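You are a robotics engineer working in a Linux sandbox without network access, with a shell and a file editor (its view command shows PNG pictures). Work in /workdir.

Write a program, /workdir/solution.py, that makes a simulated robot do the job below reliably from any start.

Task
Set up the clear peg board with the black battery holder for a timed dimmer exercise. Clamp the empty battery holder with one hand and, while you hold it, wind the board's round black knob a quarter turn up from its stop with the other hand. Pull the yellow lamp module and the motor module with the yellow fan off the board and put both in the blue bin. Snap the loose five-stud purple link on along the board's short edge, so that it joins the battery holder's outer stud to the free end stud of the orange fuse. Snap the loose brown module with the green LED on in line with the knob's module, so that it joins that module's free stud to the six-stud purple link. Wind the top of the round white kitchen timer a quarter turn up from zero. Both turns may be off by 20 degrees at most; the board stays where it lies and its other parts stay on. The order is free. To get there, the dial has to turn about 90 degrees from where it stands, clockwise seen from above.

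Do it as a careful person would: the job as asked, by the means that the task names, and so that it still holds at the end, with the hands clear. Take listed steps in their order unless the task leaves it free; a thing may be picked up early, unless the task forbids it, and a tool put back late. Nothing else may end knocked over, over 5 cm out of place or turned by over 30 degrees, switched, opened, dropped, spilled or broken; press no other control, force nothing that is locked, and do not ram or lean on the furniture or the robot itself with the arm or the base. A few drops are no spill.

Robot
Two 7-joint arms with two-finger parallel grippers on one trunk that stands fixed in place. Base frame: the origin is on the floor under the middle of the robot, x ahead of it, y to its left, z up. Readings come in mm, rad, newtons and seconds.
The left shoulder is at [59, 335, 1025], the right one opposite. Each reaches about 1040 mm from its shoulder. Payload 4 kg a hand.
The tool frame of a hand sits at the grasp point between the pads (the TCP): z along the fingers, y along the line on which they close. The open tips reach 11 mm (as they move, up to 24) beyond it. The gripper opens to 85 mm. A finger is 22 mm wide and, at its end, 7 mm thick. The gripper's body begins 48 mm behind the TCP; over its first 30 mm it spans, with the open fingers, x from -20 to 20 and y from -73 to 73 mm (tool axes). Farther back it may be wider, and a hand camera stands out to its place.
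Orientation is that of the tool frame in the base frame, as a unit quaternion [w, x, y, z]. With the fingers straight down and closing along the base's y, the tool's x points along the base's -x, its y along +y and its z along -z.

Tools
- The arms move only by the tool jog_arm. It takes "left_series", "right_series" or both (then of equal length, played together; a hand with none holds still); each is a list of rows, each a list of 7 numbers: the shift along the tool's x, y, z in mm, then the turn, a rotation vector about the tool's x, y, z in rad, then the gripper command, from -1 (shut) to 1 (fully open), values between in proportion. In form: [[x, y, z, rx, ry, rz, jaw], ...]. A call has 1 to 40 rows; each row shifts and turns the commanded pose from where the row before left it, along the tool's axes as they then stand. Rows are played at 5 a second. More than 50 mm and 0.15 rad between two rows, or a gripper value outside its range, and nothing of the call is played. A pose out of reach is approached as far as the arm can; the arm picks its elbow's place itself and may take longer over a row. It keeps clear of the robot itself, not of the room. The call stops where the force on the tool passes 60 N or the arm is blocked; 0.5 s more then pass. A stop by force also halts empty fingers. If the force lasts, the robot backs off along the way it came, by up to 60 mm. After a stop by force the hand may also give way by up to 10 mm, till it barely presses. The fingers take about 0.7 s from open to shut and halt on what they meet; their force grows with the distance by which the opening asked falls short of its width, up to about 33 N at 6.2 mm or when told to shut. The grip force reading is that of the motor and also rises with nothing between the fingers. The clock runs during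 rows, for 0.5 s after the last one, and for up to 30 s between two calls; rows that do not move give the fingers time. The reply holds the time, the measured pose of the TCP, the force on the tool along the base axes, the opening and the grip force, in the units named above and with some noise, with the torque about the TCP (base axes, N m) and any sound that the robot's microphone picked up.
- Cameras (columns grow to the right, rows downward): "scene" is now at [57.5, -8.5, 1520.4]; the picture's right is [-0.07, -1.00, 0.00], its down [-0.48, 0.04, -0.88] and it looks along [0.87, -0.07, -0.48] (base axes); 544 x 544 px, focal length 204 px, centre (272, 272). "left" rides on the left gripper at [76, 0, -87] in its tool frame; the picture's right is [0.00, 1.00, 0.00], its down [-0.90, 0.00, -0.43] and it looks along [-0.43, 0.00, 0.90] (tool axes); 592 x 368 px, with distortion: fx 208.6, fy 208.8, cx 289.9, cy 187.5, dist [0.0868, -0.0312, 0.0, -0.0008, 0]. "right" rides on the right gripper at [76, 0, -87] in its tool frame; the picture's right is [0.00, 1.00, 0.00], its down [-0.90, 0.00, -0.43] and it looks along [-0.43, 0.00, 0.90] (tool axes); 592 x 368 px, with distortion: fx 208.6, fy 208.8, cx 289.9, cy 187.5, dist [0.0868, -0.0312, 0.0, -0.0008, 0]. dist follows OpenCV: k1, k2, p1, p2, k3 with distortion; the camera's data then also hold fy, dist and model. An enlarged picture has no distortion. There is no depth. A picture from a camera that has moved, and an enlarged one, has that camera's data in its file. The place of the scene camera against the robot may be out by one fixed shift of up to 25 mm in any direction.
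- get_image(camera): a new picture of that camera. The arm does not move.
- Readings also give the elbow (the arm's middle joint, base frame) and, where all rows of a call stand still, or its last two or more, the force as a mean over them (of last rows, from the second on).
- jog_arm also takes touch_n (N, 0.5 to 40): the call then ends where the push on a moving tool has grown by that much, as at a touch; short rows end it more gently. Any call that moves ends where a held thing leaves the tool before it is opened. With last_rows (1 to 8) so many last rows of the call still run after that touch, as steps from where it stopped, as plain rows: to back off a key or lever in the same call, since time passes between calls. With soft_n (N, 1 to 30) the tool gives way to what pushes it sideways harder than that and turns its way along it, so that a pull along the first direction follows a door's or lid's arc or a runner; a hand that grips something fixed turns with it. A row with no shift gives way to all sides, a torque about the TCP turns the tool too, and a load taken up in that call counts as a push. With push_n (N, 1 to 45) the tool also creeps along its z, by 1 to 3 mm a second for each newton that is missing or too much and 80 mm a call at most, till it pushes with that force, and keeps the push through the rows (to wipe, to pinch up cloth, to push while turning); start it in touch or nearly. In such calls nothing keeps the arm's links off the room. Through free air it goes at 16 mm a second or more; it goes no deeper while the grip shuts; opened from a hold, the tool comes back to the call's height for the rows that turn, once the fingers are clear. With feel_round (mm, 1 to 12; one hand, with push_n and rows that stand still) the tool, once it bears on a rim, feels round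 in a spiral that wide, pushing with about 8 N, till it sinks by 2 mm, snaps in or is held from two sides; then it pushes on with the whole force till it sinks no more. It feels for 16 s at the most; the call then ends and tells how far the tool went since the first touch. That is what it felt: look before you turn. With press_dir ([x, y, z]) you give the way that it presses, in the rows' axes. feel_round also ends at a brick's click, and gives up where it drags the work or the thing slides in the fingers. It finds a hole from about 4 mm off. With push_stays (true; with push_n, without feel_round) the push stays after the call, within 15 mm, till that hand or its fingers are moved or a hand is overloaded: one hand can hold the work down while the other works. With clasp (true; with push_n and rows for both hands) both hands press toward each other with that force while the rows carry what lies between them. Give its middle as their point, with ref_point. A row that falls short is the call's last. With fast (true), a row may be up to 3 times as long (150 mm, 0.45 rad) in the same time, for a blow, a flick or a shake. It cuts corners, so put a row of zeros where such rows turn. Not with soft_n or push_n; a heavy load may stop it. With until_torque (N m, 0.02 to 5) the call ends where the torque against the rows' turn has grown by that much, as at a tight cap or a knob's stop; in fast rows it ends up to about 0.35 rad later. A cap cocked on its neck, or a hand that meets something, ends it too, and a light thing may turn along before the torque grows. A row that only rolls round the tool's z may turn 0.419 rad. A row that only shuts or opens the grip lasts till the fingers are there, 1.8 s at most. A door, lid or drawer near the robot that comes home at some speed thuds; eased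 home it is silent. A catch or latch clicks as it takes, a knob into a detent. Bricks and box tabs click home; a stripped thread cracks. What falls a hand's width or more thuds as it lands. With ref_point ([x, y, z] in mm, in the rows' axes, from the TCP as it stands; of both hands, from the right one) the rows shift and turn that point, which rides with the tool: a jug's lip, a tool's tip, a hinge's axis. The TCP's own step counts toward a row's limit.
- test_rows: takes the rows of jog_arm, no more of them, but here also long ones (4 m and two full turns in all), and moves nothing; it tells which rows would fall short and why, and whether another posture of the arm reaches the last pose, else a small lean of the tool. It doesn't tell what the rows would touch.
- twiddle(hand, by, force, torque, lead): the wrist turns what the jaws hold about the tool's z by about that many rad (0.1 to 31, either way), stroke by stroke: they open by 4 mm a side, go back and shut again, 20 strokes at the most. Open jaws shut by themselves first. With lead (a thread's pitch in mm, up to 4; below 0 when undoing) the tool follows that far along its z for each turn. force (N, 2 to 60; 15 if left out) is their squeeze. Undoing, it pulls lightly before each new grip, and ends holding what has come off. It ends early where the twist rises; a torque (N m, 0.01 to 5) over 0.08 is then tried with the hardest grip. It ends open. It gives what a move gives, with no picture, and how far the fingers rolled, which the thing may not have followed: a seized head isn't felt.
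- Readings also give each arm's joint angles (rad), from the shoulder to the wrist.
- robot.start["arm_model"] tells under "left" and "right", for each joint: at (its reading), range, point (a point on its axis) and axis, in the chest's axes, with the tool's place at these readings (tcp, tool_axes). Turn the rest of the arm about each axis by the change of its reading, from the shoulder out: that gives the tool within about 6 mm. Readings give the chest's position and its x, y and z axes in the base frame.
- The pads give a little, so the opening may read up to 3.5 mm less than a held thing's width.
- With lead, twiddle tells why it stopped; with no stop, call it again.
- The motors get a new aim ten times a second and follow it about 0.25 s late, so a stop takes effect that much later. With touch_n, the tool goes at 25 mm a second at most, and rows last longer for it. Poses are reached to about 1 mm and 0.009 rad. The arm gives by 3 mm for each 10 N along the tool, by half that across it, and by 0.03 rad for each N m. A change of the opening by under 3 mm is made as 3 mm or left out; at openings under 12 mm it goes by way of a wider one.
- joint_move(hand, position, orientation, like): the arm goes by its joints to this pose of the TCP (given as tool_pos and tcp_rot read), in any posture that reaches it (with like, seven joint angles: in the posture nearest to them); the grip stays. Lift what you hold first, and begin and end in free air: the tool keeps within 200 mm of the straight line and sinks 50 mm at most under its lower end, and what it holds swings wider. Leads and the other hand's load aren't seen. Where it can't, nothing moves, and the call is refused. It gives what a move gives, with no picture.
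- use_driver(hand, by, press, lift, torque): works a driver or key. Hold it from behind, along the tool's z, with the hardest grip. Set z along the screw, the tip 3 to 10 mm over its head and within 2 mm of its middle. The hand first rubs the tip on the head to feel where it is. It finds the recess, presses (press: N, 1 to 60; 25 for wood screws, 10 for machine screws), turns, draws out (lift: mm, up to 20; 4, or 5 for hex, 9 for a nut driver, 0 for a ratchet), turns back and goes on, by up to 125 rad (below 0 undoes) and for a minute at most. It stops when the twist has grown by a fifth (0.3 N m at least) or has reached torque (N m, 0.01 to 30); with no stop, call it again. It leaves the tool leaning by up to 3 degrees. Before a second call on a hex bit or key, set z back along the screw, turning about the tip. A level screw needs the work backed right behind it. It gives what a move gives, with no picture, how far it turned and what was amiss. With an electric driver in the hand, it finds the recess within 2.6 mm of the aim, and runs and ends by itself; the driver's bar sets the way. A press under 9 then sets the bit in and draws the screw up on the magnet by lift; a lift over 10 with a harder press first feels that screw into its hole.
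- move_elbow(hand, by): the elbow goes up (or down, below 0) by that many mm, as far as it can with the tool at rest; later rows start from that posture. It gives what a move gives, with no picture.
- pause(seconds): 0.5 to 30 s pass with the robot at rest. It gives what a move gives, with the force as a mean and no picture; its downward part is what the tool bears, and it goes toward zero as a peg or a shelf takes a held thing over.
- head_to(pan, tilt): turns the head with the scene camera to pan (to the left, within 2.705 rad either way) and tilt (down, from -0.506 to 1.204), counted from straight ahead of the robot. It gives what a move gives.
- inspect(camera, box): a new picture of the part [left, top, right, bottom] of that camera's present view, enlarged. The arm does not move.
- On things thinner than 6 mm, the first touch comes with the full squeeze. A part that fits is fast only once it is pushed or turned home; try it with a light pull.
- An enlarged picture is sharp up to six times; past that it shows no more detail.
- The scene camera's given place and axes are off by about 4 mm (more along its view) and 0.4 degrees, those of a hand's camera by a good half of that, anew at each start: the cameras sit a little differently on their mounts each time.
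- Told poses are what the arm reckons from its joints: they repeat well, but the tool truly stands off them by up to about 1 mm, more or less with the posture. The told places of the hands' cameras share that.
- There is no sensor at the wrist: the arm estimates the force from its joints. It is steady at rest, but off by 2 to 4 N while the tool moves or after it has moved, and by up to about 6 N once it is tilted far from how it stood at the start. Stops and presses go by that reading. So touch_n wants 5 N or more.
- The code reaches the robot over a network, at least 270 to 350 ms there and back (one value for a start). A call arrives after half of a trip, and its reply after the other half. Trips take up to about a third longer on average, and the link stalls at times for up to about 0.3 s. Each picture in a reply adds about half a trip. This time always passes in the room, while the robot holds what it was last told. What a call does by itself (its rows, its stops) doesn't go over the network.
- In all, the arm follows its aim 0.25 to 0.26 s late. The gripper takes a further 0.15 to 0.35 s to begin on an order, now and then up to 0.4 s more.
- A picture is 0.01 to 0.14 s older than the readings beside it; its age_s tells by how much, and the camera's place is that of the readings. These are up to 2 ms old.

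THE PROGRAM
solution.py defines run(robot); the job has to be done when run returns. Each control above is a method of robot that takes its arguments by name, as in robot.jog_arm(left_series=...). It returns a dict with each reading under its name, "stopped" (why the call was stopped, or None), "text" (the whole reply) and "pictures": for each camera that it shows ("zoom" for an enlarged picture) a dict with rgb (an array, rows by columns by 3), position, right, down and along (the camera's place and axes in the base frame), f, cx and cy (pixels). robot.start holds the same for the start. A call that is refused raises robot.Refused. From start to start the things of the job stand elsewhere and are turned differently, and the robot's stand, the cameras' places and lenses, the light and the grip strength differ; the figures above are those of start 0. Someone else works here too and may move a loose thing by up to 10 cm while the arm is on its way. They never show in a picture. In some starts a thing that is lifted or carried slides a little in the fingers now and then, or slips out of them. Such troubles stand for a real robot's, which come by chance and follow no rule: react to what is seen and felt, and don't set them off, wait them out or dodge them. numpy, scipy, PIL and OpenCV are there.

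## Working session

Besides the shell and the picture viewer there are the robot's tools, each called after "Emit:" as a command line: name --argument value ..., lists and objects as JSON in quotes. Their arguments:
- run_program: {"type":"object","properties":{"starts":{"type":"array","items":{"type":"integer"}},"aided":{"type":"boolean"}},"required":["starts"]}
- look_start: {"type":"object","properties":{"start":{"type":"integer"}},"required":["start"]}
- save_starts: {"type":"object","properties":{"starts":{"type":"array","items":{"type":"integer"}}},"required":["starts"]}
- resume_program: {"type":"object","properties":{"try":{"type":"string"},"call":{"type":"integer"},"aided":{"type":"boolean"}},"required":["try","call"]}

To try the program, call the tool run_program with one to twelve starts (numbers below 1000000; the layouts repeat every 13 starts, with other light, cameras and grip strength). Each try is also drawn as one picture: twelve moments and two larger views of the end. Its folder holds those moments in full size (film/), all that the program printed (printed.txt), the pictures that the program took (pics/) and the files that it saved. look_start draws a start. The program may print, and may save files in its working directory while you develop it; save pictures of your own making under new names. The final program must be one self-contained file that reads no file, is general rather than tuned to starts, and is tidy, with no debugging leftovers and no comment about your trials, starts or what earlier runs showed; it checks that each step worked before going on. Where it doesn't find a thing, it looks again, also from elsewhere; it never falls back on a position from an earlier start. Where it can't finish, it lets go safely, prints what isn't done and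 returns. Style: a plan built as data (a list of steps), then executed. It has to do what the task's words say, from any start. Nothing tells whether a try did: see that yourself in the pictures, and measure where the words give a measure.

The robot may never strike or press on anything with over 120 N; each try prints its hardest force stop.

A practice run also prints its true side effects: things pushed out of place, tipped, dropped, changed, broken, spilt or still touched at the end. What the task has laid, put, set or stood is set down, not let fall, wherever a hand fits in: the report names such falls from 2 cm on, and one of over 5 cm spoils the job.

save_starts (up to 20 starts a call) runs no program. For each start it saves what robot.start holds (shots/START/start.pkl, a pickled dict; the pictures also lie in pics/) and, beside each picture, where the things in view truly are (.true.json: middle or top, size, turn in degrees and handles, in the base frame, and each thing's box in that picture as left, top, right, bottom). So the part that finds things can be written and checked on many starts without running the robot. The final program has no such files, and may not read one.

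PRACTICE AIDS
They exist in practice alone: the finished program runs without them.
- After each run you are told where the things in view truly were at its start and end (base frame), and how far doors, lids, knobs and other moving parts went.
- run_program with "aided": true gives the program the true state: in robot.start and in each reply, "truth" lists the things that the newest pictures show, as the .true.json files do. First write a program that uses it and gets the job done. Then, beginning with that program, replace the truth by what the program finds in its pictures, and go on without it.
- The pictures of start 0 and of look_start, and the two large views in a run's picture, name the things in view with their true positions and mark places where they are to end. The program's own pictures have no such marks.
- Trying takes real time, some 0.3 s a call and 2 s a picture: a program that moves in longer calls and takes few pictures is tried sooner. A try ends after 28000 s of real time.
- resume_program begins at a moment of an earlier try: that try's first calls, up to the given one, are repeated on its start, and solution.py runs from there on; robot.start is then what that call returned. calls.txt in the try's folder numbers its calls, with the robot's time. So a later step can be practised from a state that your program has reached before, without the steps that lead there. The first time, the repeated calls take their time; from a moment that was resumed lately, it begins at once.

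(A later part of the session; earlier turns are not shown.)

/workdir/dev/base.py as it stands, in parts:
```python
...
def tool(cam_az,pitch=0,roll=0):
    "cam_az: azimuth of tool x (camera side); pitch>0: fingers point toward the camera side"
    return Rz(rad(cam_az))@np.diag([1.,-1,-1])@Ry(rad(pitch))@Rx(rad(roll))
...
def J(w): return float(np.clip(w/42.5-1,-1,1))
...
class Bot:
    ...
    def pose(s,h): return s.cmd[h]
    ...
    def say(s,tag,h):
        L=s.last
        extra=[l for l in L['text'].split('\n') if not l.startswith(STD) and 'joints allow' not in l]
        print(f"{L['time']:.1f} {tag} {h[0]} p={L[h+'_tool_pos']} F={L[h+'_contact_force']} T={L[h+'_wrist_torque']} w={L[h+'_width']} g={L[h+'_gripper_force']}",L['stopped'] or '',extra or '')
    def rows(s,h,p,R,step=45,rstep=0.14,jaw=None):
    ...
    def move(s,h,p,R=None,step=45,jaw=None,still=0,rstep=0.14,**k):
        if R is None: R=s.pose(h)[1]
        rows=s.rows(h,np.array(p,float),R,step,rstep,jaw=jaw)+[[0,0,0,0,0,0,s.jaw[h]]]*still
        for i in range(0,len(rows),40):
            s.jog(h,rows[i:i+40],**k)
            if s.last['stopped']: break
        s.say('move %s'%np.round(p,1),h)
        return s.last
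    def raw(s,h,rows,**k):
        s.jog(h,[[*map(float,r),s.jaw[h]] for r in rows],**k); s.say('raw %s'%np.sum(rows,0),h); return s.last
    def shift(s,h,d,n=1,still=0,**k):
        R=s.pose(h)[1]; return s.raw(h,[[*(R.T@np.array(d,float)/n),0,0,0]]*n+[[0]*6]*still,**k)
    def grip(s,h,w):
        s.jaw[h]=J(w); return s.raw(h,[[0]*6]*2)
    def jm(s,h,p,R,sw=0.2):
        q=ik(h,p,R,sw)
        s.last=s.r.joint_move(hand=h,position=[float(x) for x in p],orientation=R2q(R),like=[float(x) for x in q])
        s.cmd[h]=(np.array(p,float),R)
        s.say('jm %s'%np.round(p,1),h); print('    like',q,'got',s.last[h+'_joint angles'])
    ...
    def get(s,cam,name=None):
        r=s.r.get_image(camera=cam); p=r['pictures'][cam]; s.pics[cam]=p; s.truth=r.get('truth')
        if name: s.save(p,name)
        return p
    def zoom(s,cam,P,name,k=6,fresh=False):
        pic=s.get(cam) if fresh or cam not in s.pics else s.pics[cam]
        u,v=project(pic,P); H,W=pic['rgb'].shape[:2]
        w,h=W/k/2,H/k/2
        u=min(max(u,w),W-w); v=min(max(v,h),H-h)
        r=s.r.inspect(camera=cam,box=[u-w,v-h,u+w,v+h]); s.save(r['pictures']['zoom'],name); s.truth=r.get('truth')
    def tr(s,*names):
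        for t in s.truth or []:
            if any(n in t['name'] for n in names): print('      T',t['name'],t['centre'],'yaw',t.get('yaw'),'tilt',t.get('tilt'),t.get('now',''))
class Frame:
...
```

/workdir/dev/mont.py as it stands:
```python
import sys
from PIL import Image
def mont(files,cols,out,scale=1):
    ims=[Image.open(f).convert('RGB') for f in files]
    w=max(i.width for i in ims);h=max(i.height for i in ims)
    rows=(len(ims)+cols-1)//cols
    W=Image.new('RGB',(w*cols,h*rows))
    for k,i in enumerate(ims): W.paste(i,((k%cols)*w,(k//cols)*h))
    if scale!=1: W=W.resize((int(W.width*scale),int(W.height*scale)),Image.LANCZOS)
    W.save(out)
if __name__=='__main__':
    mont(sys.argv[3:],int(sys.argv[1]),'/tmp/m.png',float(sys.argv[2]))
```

View /tmp/m.png

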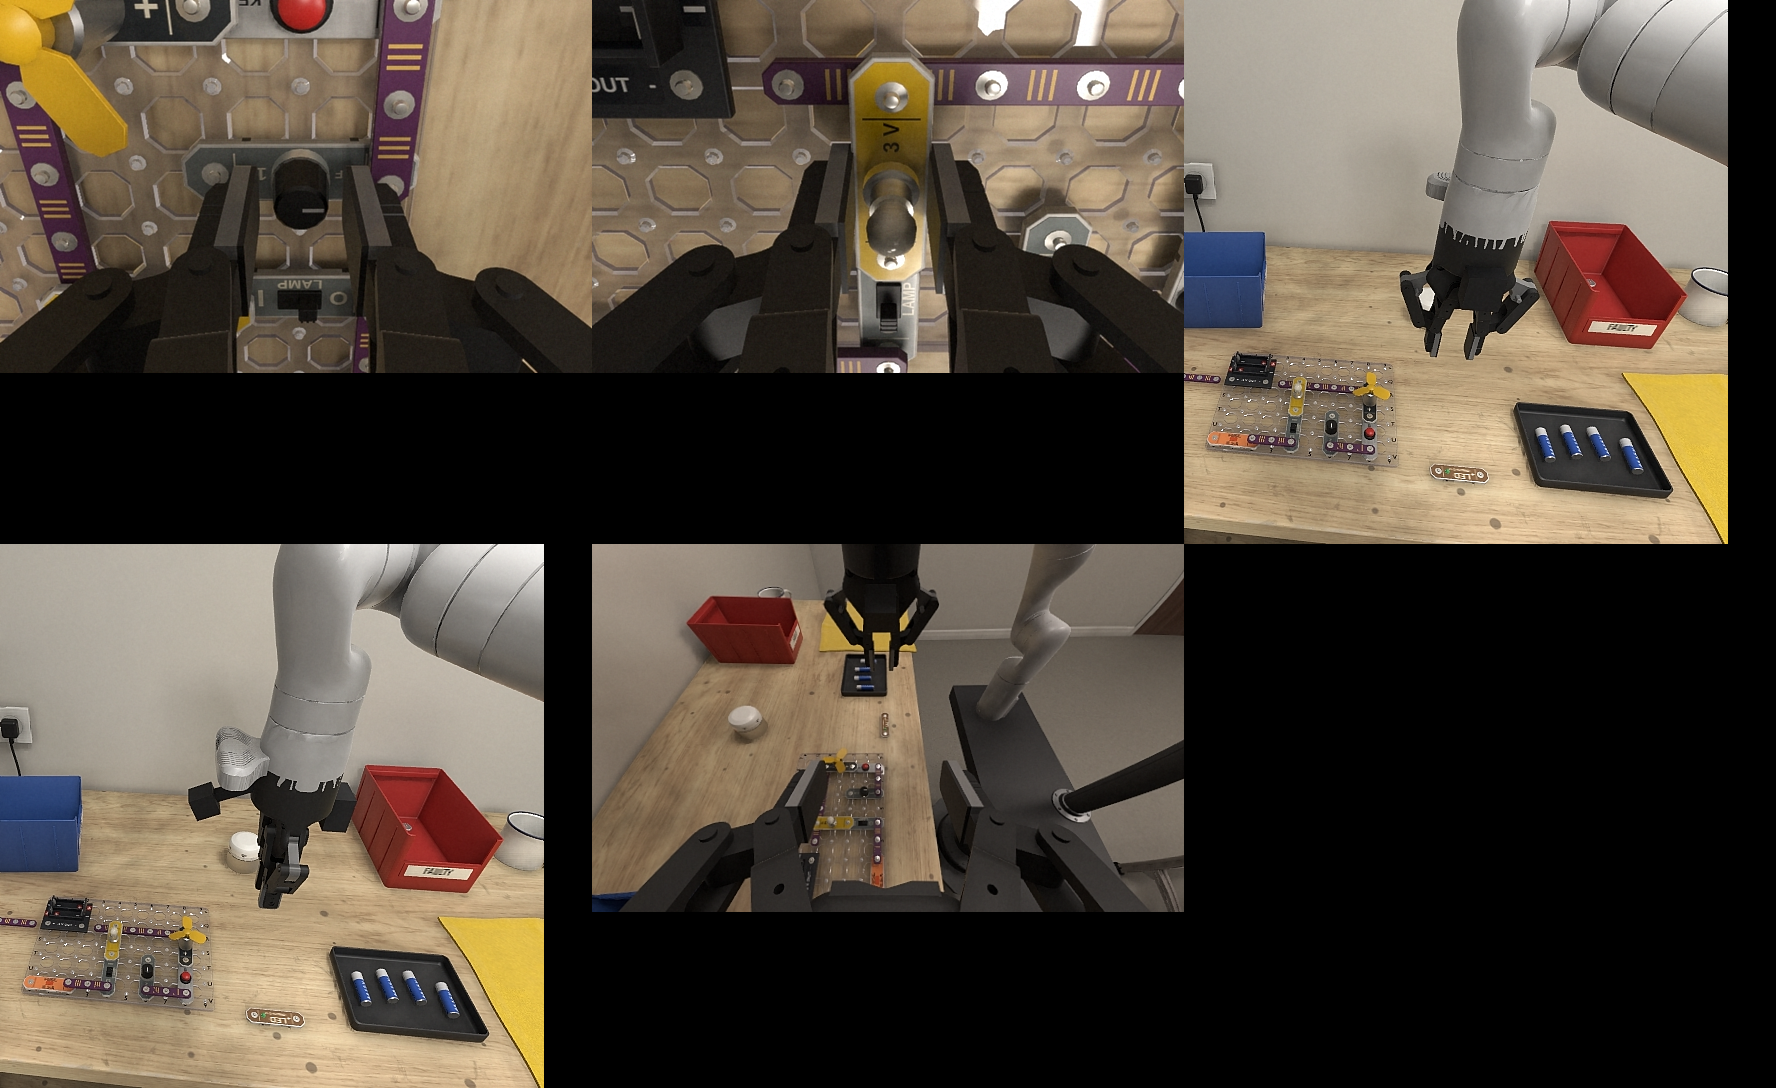

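```bash
cd /workdir; cat dev/base.py > solution.py; cat >> solution.py <<'EOF'
def run(robot):
    b=Bot(robot); B=Frame(541,70,-90)
    b.move('left',[350,400,1200],None)
    h='right'
    b.jm(h,[441,-150,1030],tool(90))
    b.move(h,[441,-150,960],jaw=J(34))
    b.move(h,[441,-150,915],step=5,touch_n=6)
    b.shift(h,[0,0,2.0])
    b.grip(h,0)
    b.shift(h,[0,0,60],n=4)
    b.zoom(h,b.pose(h)[0]-[0,0,20],'in',2,True); b.tr('led')
    b.move(h,B(42,0,990),tool(0))
    b.move(h,B(42,0,945),step=15)
    b.zoom(h,B(42,0,920),'a',2,True); b.tr('led','board')
    b.move(h,B(42,0,930),step=1,touch_n=5)
    print(b.last['text'])
    b.zoom(h,B(42,0,920),'b',2,True); b.tr('led','board')
    for f in [5,8,10,12,14,16,18,20,23,26,30]:
        b.raw(h,[[0]*6]*6,push_n=f)
        b.get(h); b.tr('led')
    print(b.last['text'])
    b.raw(h,[[0]*6]*6,push_n=1)
    b.zoom(h,B(42,0,920),'c',2,True); b.tr('led','board')
    for i in range(8):
        b.shift(h,[0,0,1.5],still=3); b.get(h); b.tr('led','board')
EOF
```

```text
(no output)
```

Emit:
run_program --starts '[11]' --aided true

```text
start 11: the program ran to its end; ended at 74 s after 57 calls; force stops 0; side effects: green led is still touched; picture: runs/008_start11/film.png
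truly, at the start (base frame, mm): battery holder middle [590.0, 168.0, 915.0], turned -90.0 degrees; dimmer knob middle [485.0, 28.0, 924.0], turned to 0.0 degrees (shut 0.0, open 270.0); lamp module middle [541.0, 84.0, 928.0], turned -90.0 degrees; spares bin middle [766.0, 292.0, 962.0], turned 6.0 degrees; fan motor middle [541.0, -28.0, 929.0], turned -90.0 degrees; practice board middle [541.0, 70.0, 904.0], turned -90.0 degrees; dial middle [764.0, -139.0, 948.0], turned to 0.0 degrees (shut 0.0, open 355.0); medium link middle [457.0, 112.0, 917.0], turned -90.0 degrees; fuse module middle [457.0, 168.0, 910.0], turned -90.0 degrees; lamp switch module middle [485.0, 84.0, 910.0], turned -90.0 degrees; green led module middle [441.0, -150.0, 906.0], turned 0.0 degrees; fan middle [541.0, -28.0, 950.0], turned to -0.0 degrees (shut 0.0, open 360.0); medium link middle [457.0, 0.0, 917.0], turned -90.0 degrees; fan key middle [485.0, -28.0, 920.0], slid to -0.0 (shut 0.0, open 3.0); dimmer module middle [485.0, 28.0, 911.0], turned -90.0 degrees; push key module middle [485.0, -28.0, 911.0], turned -90.0 degrees
truly, at the end (base frame, mm): battery holder middle [590.0, 168.0, 915.0], turned -90.0 degrees; dimmer knob middle [486.0, 28.0, 924.0], turned to 0.0 degrees (shut 0.0, open 270.0); lamp module middle [542.0, 84.0, 928.0], turned -90.0 degrees; spares bin middle [766.0, 292.0, 962.0], turned 6.0 degrees; fan motor middle [542.0, -28.0, 929.0], turned -90.0 degrees; practice board middle [542.0, 70.0, 904.0], turned -90.0 degrees; dial middle [764.0, -139.0, 948.0], turned to 0.0 degrees (shut 0.0, open 355.0); green led module middle [541.0, 28.0, 929.0], turned -90.0 degrees; six-stud link middle [570.0, 42.0, 910.0], turned -90.0 degrees; fan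 middle [542.0, -28.0, 950.0], turned to -0.0 degrees (shut 0.0, open 360.0); dimmer module middle [486.0, 28.0, 911.0], turned -90.0 degrees; fan key middle [486.0, -28.0, 920.0], slid to -0.0 (shut 0.0, open 3.0); push key module middle [486.0, -28.0, 911.0], turned -90.0 degrees; lamp switch module middle [486.0, 84.0, 910.0], turned -90.0 degrees; medium link middle [458.0, 0.0, 917.0], turned -90.0 degrees; medium link middle [458.0, 112.0, 917.0], turned -90.0 degrees
truly, parts that move: dimmer knob turns from 0 (shut) to 270 (open) degrees: 0 at the start, 0 to 0 on the way, 0 at the end; dial turns from 0 (shut) to 355 (open) degrees: 0 at the start, 0 to 0 on the way, 0 at the end; fan turns from 0 (shut) to 360 (open) degrees: -0 at the start, -0 to -0 on the way, -0 at the end; fan key slides from 0 (shut) to 3 (open) mm: -0 at the start, -0 to -0 on the way, -0 at the end
w a turn about the tool's z of: [2.793, -4.189]
chest position: [-0.5, -0.1, 1024.8]
chest axes: [[1.0, 0.0, 0.0007], [0.0, 1.0, 0.0002], [-0.0007, -0.0002, 1.0]]
head pan, tilt: [0.11, 0.641]
56.8 raw [0 0 0 0 0 0] r p=[541.3, 28.3, 936.9] F=[0.4, -1.2, 2.1] T=[0.21, -0.39, -0.1] w=22.6 g=32.7  ['heard: pop']
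      T practice board [542.0, 71.0, 904.0] yaw -90.0 tilt 0 
      T green led module [542.0, 28.0, 918.0] yaw -90.0 tilt 1 
59.4 raw [ 0.01 -0.01 -1.5   0.    0.    0.  ] r p=[541.3, 28.4, 937.2] F=[-0.9, -0.5, -0.4] T=[0.04, -0.42, -0.04] w=22.6 g=32.8  
      T practice board [542.0, 71.0, 904.0] yaw -90.0 tilt 0 
      T green led module [542.0, 28.0, 919.0] yaw -90.0 tilt 1 
61.5 raw [ 0.01 -0.01 -1.5   0.    0.    0.  ] r p=[541.3, 27.7, 938.4] F=[-0.4, -0.9, -0.4] T=[0.18, -0.22, -0.23] w=22.6 g=32.0  
      T practice board [542.0, 70.0, 904.0] yaw -90.0 tilt 0 
      T green led module [542.0, 28.0, 920.0] yaw -90.0 tilt 1 
63.5 raw [ 0.01 -0.01 -1.5   0.    0.    0.  ] r p=[541.3, 28.0, 939.7] F=[-0.6, -0.7, -0.8] T=[0.27, -0.17, -0.19] w=22.6 g=32.8  
      T practice board [542.0, 70.0, 904.0] yaw -90.0 tilt 0 
      T green led module [541.0, 28.0, 921.0] yaw -90.0 tilt 1 
65.5 raw [ 0.01 -0.01 -1.5   0.    0.    0.  ] r p=[541.4, 27.8, 941.3] F=[-0.9, -0.7, -1.1] T=[0.09, -0.14, -0.13] w=22.6 g=33.0  
      T practice board [542.0, 70.0, 904.0] yaw -90.0 tilt 0 
      T green led module [541.0, 28.0, 923.0] yaw -90.0 tilt 1 
67.5 raw [ 0.01 -0.01 -1.5   0.    0.    0.  ] r p=[541.3, 27.8, 942.6] F=[-0.6, -0.6, -1.0] T=[0.25, -0.13, -0.17] w=22.6 g=32.5  
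      T practice board [542.0, 70.0, 904.0] yaw -90.0 tilt 0 
      T green led module [541.0, 28.0, 924.0] yaw -90.0 tilt 1 
69.6 raw [ 0.01 -0.01 -1.5   0.    0.    0.  ] r p=[541.3, 27.7, 944.3] F=[-1.0, -0.4, -0.7] T=[0.12, -0.23, -0.15] w=22.6 g=32.6  
      T practice board [542.0, 70.0, 904.0] yaw -90.0 tilt 0 
      T green led module [541.0, 28.0, 926.0] yaw -90.0 tilt 1 
71.6 raw [ 0.01 -0.01 -1.5   0.    0.    0.  ] r p=[540.9, 27.8, 945.8] F=[-0.9, -0.6, -0.3] T=[0.2, -0.28, -0.11] w=22.6 g=32.9  
      T practice board [542.0, 70.0, 904.0] yaw -90.0 tilt 0 
      T green led module [541.0, 28.0, 927.0] yaw -90.0 tilt 1 
73.6 raw [ 0.01 -0.01 -1.5   0.    0.    0.  ] r p=[541.1, 27.8, 947.6] F=[-0.7, -0.5, -0.1] T=[0.1, -0.27, -0.19] w=22.6 g=33.2  
      T practice board [542.0, 70.0, 904.0] yaw -90.0 tilt 0 
      T green led module [541.0, 28.0, 929.0] yaw -90.0 tilt 1
```

```bash
cd /workdir; d=$(ls -d runs/* | tail -1); cat $d/printed.txt | grep -v "^left_\|^chest\|^head"| cut -c1-320; cd $d; python3 ../../dev/mont.py 2 1 in.png a.png b.png c.png
```

```text
3.6 move [ 350  400 1200] l p=[350.1, 399.6, 1200.1] F=[-0.1, -1.6, -1.1] T=[0.18, 0.07, -0.08] w=85.1 g=0.1  
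9.1 jm [ 441 -150 1030] r p=[441.3, -149.5, 1029.8] F=[0.7, 0.1, 0.3] T=[-0.08, 0.07, -0.14] w=85.1 g=0.1  
    like [ 0.06  0.32 -0.53  1.57  0.17  1.3   0.96] got [0.072, 0.339, -0.515, 1.548, 0.173, 1.306, 0.965]
10.7 move [ 441 -150  960] r p=[440.6, -149.8, 960.2] F=[0.6, -1.3, 0.9] T=[0.27, -0.09, -0.23] w=34.4 g=0.0  
13.4 move [ 441 -150  915] r p=[441.3, -150.2, 923.1] F=[-0.7, -1.1, 0.1] T=[0.1, -0.37, -0.19] w=34.4 g=0.9 stopped in row 9 (right hand): the force on the tool changed by as much as was asked; the commanded pose now lies on the row's line, as far along as the tool got ["stopped in row 9 (right hand): the force on the
14.4 raw [ 0.  0. -2.  0.  0.  0.] r p=[441.3, -150.1, 925.0] F=[-0.5, -1.1, -0.5] T=[0.17, -0.15, -0.2] w=34.4 g=0.1  
16.0 raw [0 0 0 0 0 0] r p=[441.3, -150.2, 925.0] F=[-0.5, -1.1, -0.5] T=[0.16, -0.15, -0.19] w=22.6 g=33.0  
17.6 raw [  0.   0. -60.   0.   0.   0.] r p=[440.9, -150.1, 984.9] F=[-0.5, -0.8, 0.4] T=[0.21, -0.16, -0.28] w=22.6 g=32.4  
      T green led module [441.0, -150.0, 966.0] yaw 0.0 tilt 1 
21.8 move [541.  28. 990.] r p=[540.4, 28.3, 989.2] F=[-1.5, -0.8, -0.6] T=[0.11, -0.44, -0.45] w=22.6 g=32.3  
23.2 move [541.  28. 945.] r p=[541.4, 27.5, 944.5] F=[-0.7, -0.5, -0.2] T=[0.05, -0.26, -0.18] w=22.6 g=32.6  
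      T practice board [541.0, 70.0, 904.0] yaw -90.0 tilt 0 
      T green led module [541.0, 28.0, 926.0] yaw -90.0 tilt 1 
27.2 move [541.  28. 930.] r p=[541.4, 28.1, 938.5] F=[-1.4, -0.7, 0.3] T=[0.22, -0.22, -0.09] w=22.6 g=32.8 stopped in row 11 (right hand): the force on the tool changed by as much as was asked; the commanded pose now lies on the row's line, as far along as the tool got ["stopped in row 11 (right hand): the force on t
time: 27.2
right_tool_pos: [541.4, 28.1, 938.5]
right_tcp_rot: [-0.001, 1.0, 0.0, 0.001]
right_contact_force: [-1.4, -0.7, 0.3]
right_wrist_torque: [0.22, -0.22, -0.09]
right_width: 22.6
right_gripper_force: 32.8
right_joint angles: [0.593, 0.78, -0.096, 1.04, 0.07, 1.321, -0.679]
right_elbow: [308.0, -169.0, 1323.7]
right joints allow a turn about the tool's z of: [2.793, -4.189]
stopped in row 11 (right hand): the force on the tool changed by as much as was asked; the commanded pose now lies on the row's line, as far along as the tool got
      T practice board [541.0, 70.0, 904.0] yaw -90.0 tilt 0 
      T green led module [542.0, 28.0, 920.0] yaw -90.0 tilt 1 
30.2 raw [0 0 0 0 0 0] r p=[541.4, 28.2, 938.4] F=[-2.4, -1.6, 4.1] T=[0.21, -0.2, -0.1] w=22.6 g=32.6  
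      T green led module [542.0, 28.0, 920.0] yaw -90.0 tilt 0 
32.6 raw [0 0 0 0 0 0] r p=[541.5, 28.4, 938.3] F=[-3.5, -2.4, 8.2] T=[0.2, -0.19, -0.1] w=22.6 g=32.8  
      T green led module [542.0, 28.0, 919.0] yaw -90.0 tilt 0 
35.0 raw [0 0 0 0 0 0] r p=[541.5, 28.4, 938.2] F=[-3.8, -2.8, 10.8] T=[0.21, -0.13, -0.12] w=22.6 g=32.9  
      T green led module [542.0, 28.0, 919.0] yaw -90.0 tilt 0 
37.5 raw [0 0 0 0 0 0] r p=[541.4, 28.3, 938.2] F=[-2.2, -1.2, 11.6] T=[0.22, -0.27, -0.09] w=22.6 g=32.4  
      T green led module [542.0, 28.0, 919.0] yaw -90.0 tilt 0 
39.9 raw [0 0 0 0 0 0] r p=[541.5, 28.4, 938.2] F=[-2.6, -2.6, 13.3] T=[0.11, -0.22, -0.09] w=22.6 g=32.5  
      T green led module [542.0, 28.0, 919.0] yaw -90.0 tilt 1 
42.3 raw [0 0 0 0 0 0] r p=[541.4, 28.6, 938.1] F=[-3.0, -2.8, 15.7] T=[0.08, -0.23, -0.09] w=22.6 g=32.8  
      T green led module [542.0, 29.0, 919.0] yaw -90.0 tilt 1 
44.7 raw [0 0 0 0 0 0] r p=[541.3, 28.1, 937.3] F=[-4.6, -4.2, 17.6] T=[0.12, -0.11, -0.11] w=22.6 g=32.2  ['heard: snap']
      T green led module [542.0, 28.0, 918.0] yaw -90.0 tilt 0 
47.1 raw [0 0 0 0 0 0] r p=[541.4, 28.2, 937.3] F=[-5.0, -4.4, 19.0] T=[0.09, -0.11, -0.12] w=22.6 g=32.4  
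      T green led module [542.0, 28.0, 918.0] yaw -90.0 tilt 0 
49.5 raw [0 0 0 0 0 0] r p=[541.4, 28.3, 937.3] F=[-5.9, -5.1, 23.2] T=[0.04, -0.09, -0.12] w=22.6 g=32.7  
      T green led module [542.0, 28.0, 918.0] yaw -90.0 tilt 0 
52.0 raw [0 0 0 0 0 0] r p=[541.5, 28.4, 937.2] F=[-5.0, -3.9, 26.6] T=[0.01, -0.13, -0.13] w=22.6 g=32.9  
      T green led module [542.0, 29.0, 918.0] yaw -90.0 tilt 0 
54.4 raw [0 0 0 0 0 0] r p=[541.5, 28.5, 937.0] F=[-6.8, -5.3, 30.6] T=[-0.02, -0.17, -0.13] w=22.6 g=33.0  
      T green led module [542.0, 29.0, 918.0] yaw -90.0 tilt 0 
time: 54.4
right_tool_pos: [541.5, 28.5, 937.0]
right_tcp_rot: [-0.006, 1.0, 0.0, 0.008]
right_contact_force: [-6.8, -5.3, 30.6]
right_mean force: [-6.27, -4.91, 29.35]
right_wrist_torque: [-0.02, -0.17, -0.13]
right_width: 22.6
right_gripper_force: 33.0
right_joint angles: [0.593, 0.77, -0.096, 1.066, 0.07, 1.29, -0.681]
right_elbow: [305.9, -171.2, 1326.9]
right joints allow a turn about the tool's z of: [2.793, -4.189]
56.8 raw [0 0 0 0 0 0] r p=[541.3, 28.3, 936.9] F=[0.4, -1.2, 2.1] T=[0.21, -0.39, -0.1] w=22.6 g=32.7  ['heard: pop']
      T practice board [542.0, 71.0, 904.0] yaw -90.0 tilt 0 
      T green led module [542.0, 28.0, 918.0] yaw -90.0 tilt 1 
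59.4 raw [ 0.01 -0.01 -1.5   0.    0.    0.  ] r p=[541.3, 28.4, 937.2] F=[-0.9, -0.5, -0.4] T=[0.04, -0.42, -0.04] w=22.6 g=32.8  
      T practice board [542.0, 71.0, 904.0] yaw -90.0 tilt 0 
      T green led module [542.0, 28.0, 919.0] yaw -90.0 tilt 1 
61.5 raw [ 0.01 -0.01 -1.5   0.    0.    0.  ] r p=[541.3, 27.7, 938.4] F=[-0.4, -0.9, -0.4] T=[0.18, -0.22, -0.23] w=22.6 g=32.0  
      T practice board [542.0, 70.0, 904.0] yaw -90.0 tilt 0 
      T green led module [542.0, 28.0, 920.0] yaw -90.0 tilt 1 
63.5 raw [ 0.01 -0.01 -1.5   0.    0.    0.  ] r p=[541.3, 28.0, 939.7] F=[-0.6, -0.7, -0.8] T=[0.27, -0.17, -0.19] w=22.6 g=32.8  
      T practice board [542.0, 70.0, 904.0] yaw -90.0 tilt 0 
      T green led module [541.0, 28.0, 921.0] yaw -90.0 tilt 1 
65.5 raw [ 0.01 -0.01 -1.5   0.    0.    0.  ] r p=[541.4, 27.8, 941.3] F=[-0.9, -0.7, -1.1] T=[0.09, -0.14, -0.13] w=22.6 g=33.0  
      T practice board [542.0, 70.0, 904.0] yaw -90.0 tilt 0 
      T green led module [541.0, 28.0, 923.0] yaw -90.0 tilt 1 
67.5 raw [ 0.01 -0.01 -1.5   0.    0.    0.  ] r p=[541.3, 27.8, 942.6] F=[-0.6, -0.6, -1.0] T=[0.25, -0.13, -0.17] w=22.6 g=32.5  
      T practice board [542.0, 70.0, 904.0] yaw -90.0 tilt 0 
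      T green led module [541.0, 28.0, 924.0] yaw -90.0 tilt 1 
69.6 raw [ 0.01 -0.01 -1.5   0.    0.    0.  ] r p=[541.3, 27.7, 944.3] F=[-1.0, -0.4, -0.7] T=[0.12, -0.23, -0.15] w=22.6 g=32.6  
      T practice board [542.0, 70.0, 904.0] yaw -90.0 tilt 0 
      T green led module [541.0, 28.0, 926.0] yaw -90.0 tilt 1 
71.6 raw [ 0.01 -0.01 -1.5   0.    0.    0.  ] r p=[540.9, 27.8, 945.8] F=[-0.9, -0.6, -0.3] T=[0.2, -0.28, -0.11] w=22.6 g=32.9  
      T practice board [542.0, 70.0, 904.0] yaw -90.0 tilt 0 
      T green led module [541.0, 28.0, 927.0] yaw -90.0 tilt 1 
73.6 raw [ 0.01 -0.01 -1.5   0.    0.    0.  ] r p=[541.1, 27.8, 947.6] F=[-0.7, -0.5, -0.1] T=[0.1, -0.27, -0.19] w=22.6 g=33.2  
      T practice board [542.0, 70.0, 904.0] yaw -90.0 tilt 0 
      T green led module [541.0, 28.0, 929.0] yaw -90.0 tilt 1 
```

View /tmp/m.png

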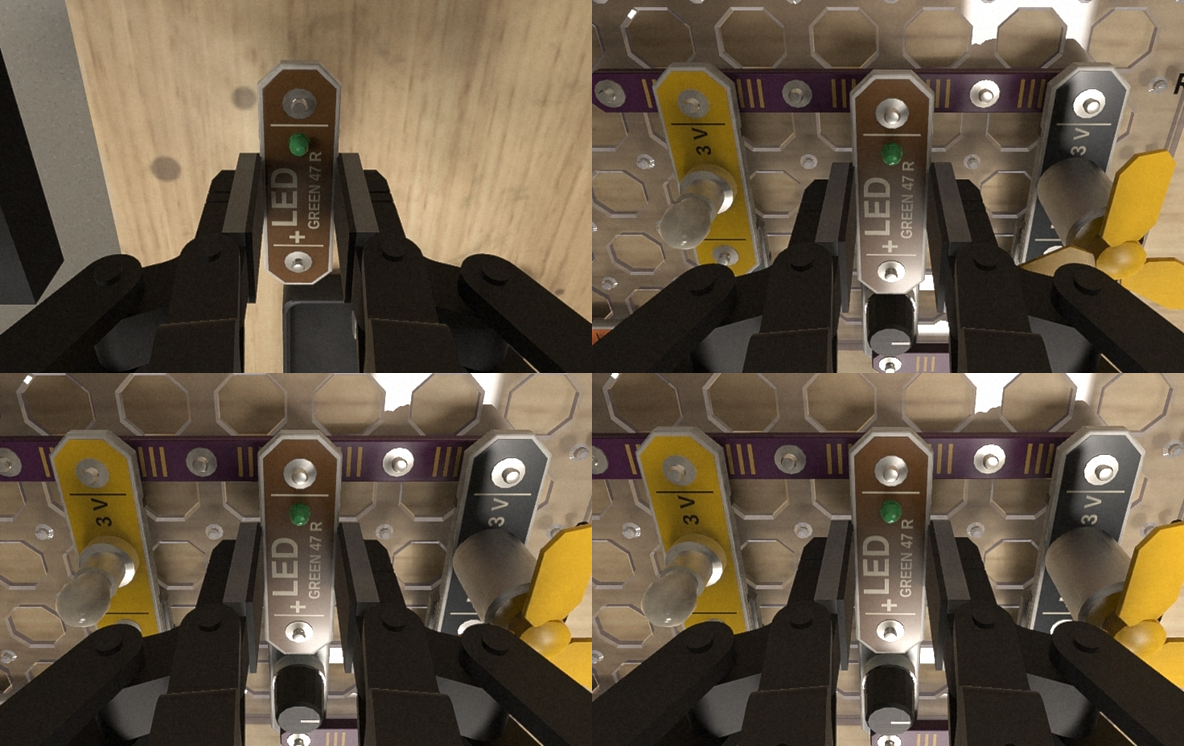

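```bash
cd /workdir; sed -i "s/L\['stopped'\] or '',extra or '')/'STOP' if L['stopped'] else '',[e[:150] for e in extra if 'as much as was asked' not in e] or '')/" dev/base.py; cat dev/base.py > solution.py; cat >> solution.py <<'EOF'
def run(robot):
    b=Bot(robot); B=Frame(541,70,-90); h='right'
    R=tool(0)
    for k,(dx,dy) in enumerate([(0,0),(1.5,0),(0,1.5),(2.5,0),(0,-2.5)]):
        print('=== offset',dx,dy)
        b.move(h,B(42+dx,dy,945),R,step=15)
        b.move(h,B(42+dx,dy,930),step=1,touch_n=5)
        b.get(h); b.tr('led','board')
        b.grip(h,30)
        b.zoom(h,B(42,0,920),'a%d'%k,2,True); b.tr('led','board')
        b.move(h,B(42,0,955),R)
        b.grip(h,0)
        b.move(h,B(42,-1,935),step=1,touch_n=5)
        for f in [10,15,18,21,25]:
            b.raw(h,[[0]*6]*5,push_n=f)
            if 'snap' in b.last['text']: break
        b.shift(h,[0,0,12],n=3)
        b.grip(h,30)
        b.zoom(h,B(42,0,920),'b%d'%k,2,True); b.tr('led','board')
        b.move(h,B(42,0,937),R,step=5)
        b.grip(h,0)
        b.shift(h,[0,0,30],n=6)
        b.get(h); b.tr('led','board')
EOF
cat runs/008_start11/calls.txt | head -14
```

```text
1 3.6 s jog_arm
2 9.1 s joint_move
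3 10.7 s jog_arm
4 13.4 s jog_arm
5 14.4 s jog_arm
6 16.0 s jog_arm
7 17.6 s jog_arm
8 17.9 s get_image
9 18.3 s inspect
10 21.8 s jog_arm
11 23.2 s jog_arm
12 23.5 s get_image
13 23.9 s inspect
14 27.2 s jog_arm
```

Emit:
resume_program --try "runs/008_start11" --call 10 --aided true

```text
start 11: the program ran to its end; ended at 164 s after 100 calls; force stops 0; side effects: none; picture: runs/009_start11/film.png
truly, at the start (base frame, mm): battery holder middle [590.0, 168.0, 915.0], turned -90.0 degrees; dimmer knob middle [485.0, 28.0, 924.0], turned to 0.0 degrees (shut 0.0, open 270.0); lamp module middle [541.0, 84.0, 928.0], turned -90.0 degrees; spares bin middle [766.0, 292.0, 962.0], turned 6.0 degrees; fan motor middle [541.0, -28.0, 929.0], turned -90.0 degrees; practice board middle [541.0, 70.0, 904.0], turned -90.0 degrees; dial middle [764.0, -139.0, 948.0], turned to 0.0 degrees (shut 0.0, open 355.0); medium link middle [457.0, 112.0, 917.0], turned -90.0 degrees; fuse module middle [457.0, 168.0, 910.0], turned -90.0 degrees; lamp switch module middle [485.0, 84.0, 910.0], turned -90.0 degrees; green led module middle [441.0, -150.0, 906.0], turned 0.0 degrees; fan middle [541.0, -28.0, 950.0], turned to -0.0 degrees (shut 0.0, open 360.0); medium link middle [457.0, 0.0, 917.0], turned -90.0 degrees; fan key middle [485.0, -28.0, 920.0], slid to -0.0 (shut 0.0, open 3.0); dimmer module middle [485.0, 28.0, 911.0], turned -90.0 degrees; push key module middle [485.0, -28.0, 911.0], turned -90.0 degrees
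truly, at the end (base frame, mm): battery holder middle [591.0, 161.0, 915.0], turned -90.0 degrees; dimmer knob middle [488.0, 20.0, 924.0], turned to 0.0 degrees (shut 0.0, open 270.0); lamp module middle [543.0, 76.0, 928.0], turned -90.0 degrees; spares bin middle [766.0, 292.0, 962.0], turned 6.0 degrees; fan motor middle [544.0, -36.0, 929.0], turned -90.0 degrees; practice board middle [543.0, 62.0, 904.0], turned -90.0 degrees; dial middle [764.0, -139.0, 948.0], turned to 0.0 degrees (shut 0.0, open 355.0); green led module middle [544.0, 20.0, 918.0], turned -90.0 degrees; six-stud link middle [572.0, 34.0, 910.0], turned -90.0 degrees; fan middle [544.0, -36.0, 950.0], turned to 6.4 degrees (shut 0.0, open 360.0); dimmer module middle [488.0, 20.0, 911.0], turned -90.0 degrees; lamp switch module middle [487.0, 76.0, 910.0], turned -90.0 degrees; fan key middle [488.0, -36.0, 920.0], slid to -0.0 (shut 0.0, open 3.0); push key module middle [488.0, -36.0, 911.0], turned -90.0 degrees; medium link middle [460.0, -8.0, 917.0], turned -90.0 degrees; medium link middle [459.0, 104.0, 917.0], turned -90.0 degrees
truly, parts that move: dimmer knob turns from 0 (shut) to 270 (open) degrees: 0 at the start, 0 to 0 on the way, 0 at the end; dial turns from 0 (shut) to 355 (open) degrees: 0 at the start, 0 to 0 on the way, 0 at the end; fan turns from 0 (shut) to 360 (open) degrees: -0 at the start, -0 to 6.4 on the way, 6.4 at the end; fan key slides from 0 (shut) to 3 (open) mm: -0 at the start, -0 to -0 on the way, -0 at the end; lamp switch slides from 0 (shut) to 6 (open) mm: 0 at the start, 0 to 0 on the way, 0 at the end
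.09] w=22.6 g=32.7  
135.0 raw [ -0.  -0. -30.   0.   0.   0.] r p=[541.5, 28.1, 966.6] F=[-0.5, -0.3, -0.6] T=[0.08, -0.13, -0.23] w=22.6 g=32.6  ['heard: pop']
      T practice board [544.0, 70.0, 904.0] yaw -89.0 tilt 0 
      T green led module [544.0, 28.0, 949.0] yaw -90.0 tilt 0 
=== offset 0 -2.5
136.7 move [538.5  28.  945. ] r p=[538.8, 28.0, 943.1] F=[0.8, -0.2, 0.0] T=[0.04, 0.01, 0.03] w=22.6 g=33.0  
139.6 move [538.5  28.  930. ] r p=[539.2, 28.3, 937.5] F=[0.3, 0.5, 1.4] T=[0.0, -0.06, -0.14] w=22.6 g=33.1 STOP 
      T practice board [542.0, 70.0, 904.0] yaw -90.0 tilt 0 
      T green led module [542.0, 28.0, 920.0] yaw -90.0 tilt 0 
141.4 raw [0 0 0 0 0 0] r p=[538.1, 28.1, 937.8] F=[0.0, 0.7, 0.7] T=[-0.04, -0.07, -0.16] w=30.0 g=0.0  
      T practice board [542.0, 70.0, 904.0] yaw -90.0 tilt 0 
      T green led module [542.0, 28.0, 920.0] yaw -90.0 tilt 0 
143.4 move [541.  28. 955.] r p=[540.4, 27.3, 954.5] F=[0.4, 0.3, 0.2] T=[0.03, 0.04, -0.16] w=30.0 g=0.0  
145.2 raw [0 0 0 0 0 0] r p=[540.6, 27.5, 954.7] F=[0.4, 0.4, 0.2] T=[0.02, 0.03, -0.17] w=0.0 g=25.4  
149.2 move [540.  28. 935.] r p=[540.3, 27.9, 944.4] F=[1.2, 1.1, 0.4] T=[-0.03, 0.1, -0.09] w=0.0 g=25.7 STOP 
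150.9 raw [0 0 0 0 0 0] r p=[540.7, 28.1, 944.1] F=[-1.4, 0.0, 10.8] T=[-0.1, 0.18, -0.11] w=0.0 g=23.2  
152.7 raw [0 0 0 0 0 0] r p=[540.7, 28.1, 944.0] F=[-0.7, 0.2, 14.7] T=[-0.15, 0.13, 0.0] w=0.0 g=22.6  
154.5 raw [0 0 0 0 0 0] r p=[540.5, 28.0, 943.0] F=[-3.3, -2.3, 18.6] T=[-0.24, 0.38, -0.08] w=0.0 g=23.6  ['heard: snap']
155.9 raw [  0.1  -0.1 -12.    0.    0.    0. ] r p=[540.6, 28.0, 943.1] F=[0.9, 0.9, 2.1] T=[-0.2, 0.12, -0.08] w=0.0 g=23.1  
157.9 raw [0 0 0 0 0 0] r p=[540.5, 28.2, 942.9] F=[1.3, 2.3, 1.8] T=[-0.27, 0.03, -0.2] w=29.6 g=0.1  
      T practice board [543.0, 58.0, 904.0] yaw -90.0 tilt 0 
      T green led module [543.0, 16.0, 918.0] yaw -90.0 tilt 0 
160.1 move [541.  28. 937.] r p=[540.8, 27.5, 942.4] F=[-0.9, 0.5, 10.2] T=[-0.27, -0.08, -0.19] w=30.3 g=1.3  
161.9 raw [0 0 0 0 0 0] r p=[541.3, 28.2, 943.3] F=[-0.9, 1.4, 8.6] T=[0.05, -0.23, -0.14] w=0.0 g=23.3  
163.2 raw [  0.12  -0.   -30.     0.     0.     0.  ] r p=[540.7, 27.7, 953.8] F=[-1.0, 0.1, -1.8] T=[0.05, -0.35, -0.25] w=0.0 g=26.7 STOP ['stopped in row 4 (right hand): the held thing left the tool; the commanded pose is now the measured one']
      T practice board [543.0, 62.0, 904.0] yaw -90.0 tilt 0 
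      T green led module [544.0, 20.0, 918.0] yaw -90.0 tilt 0
```

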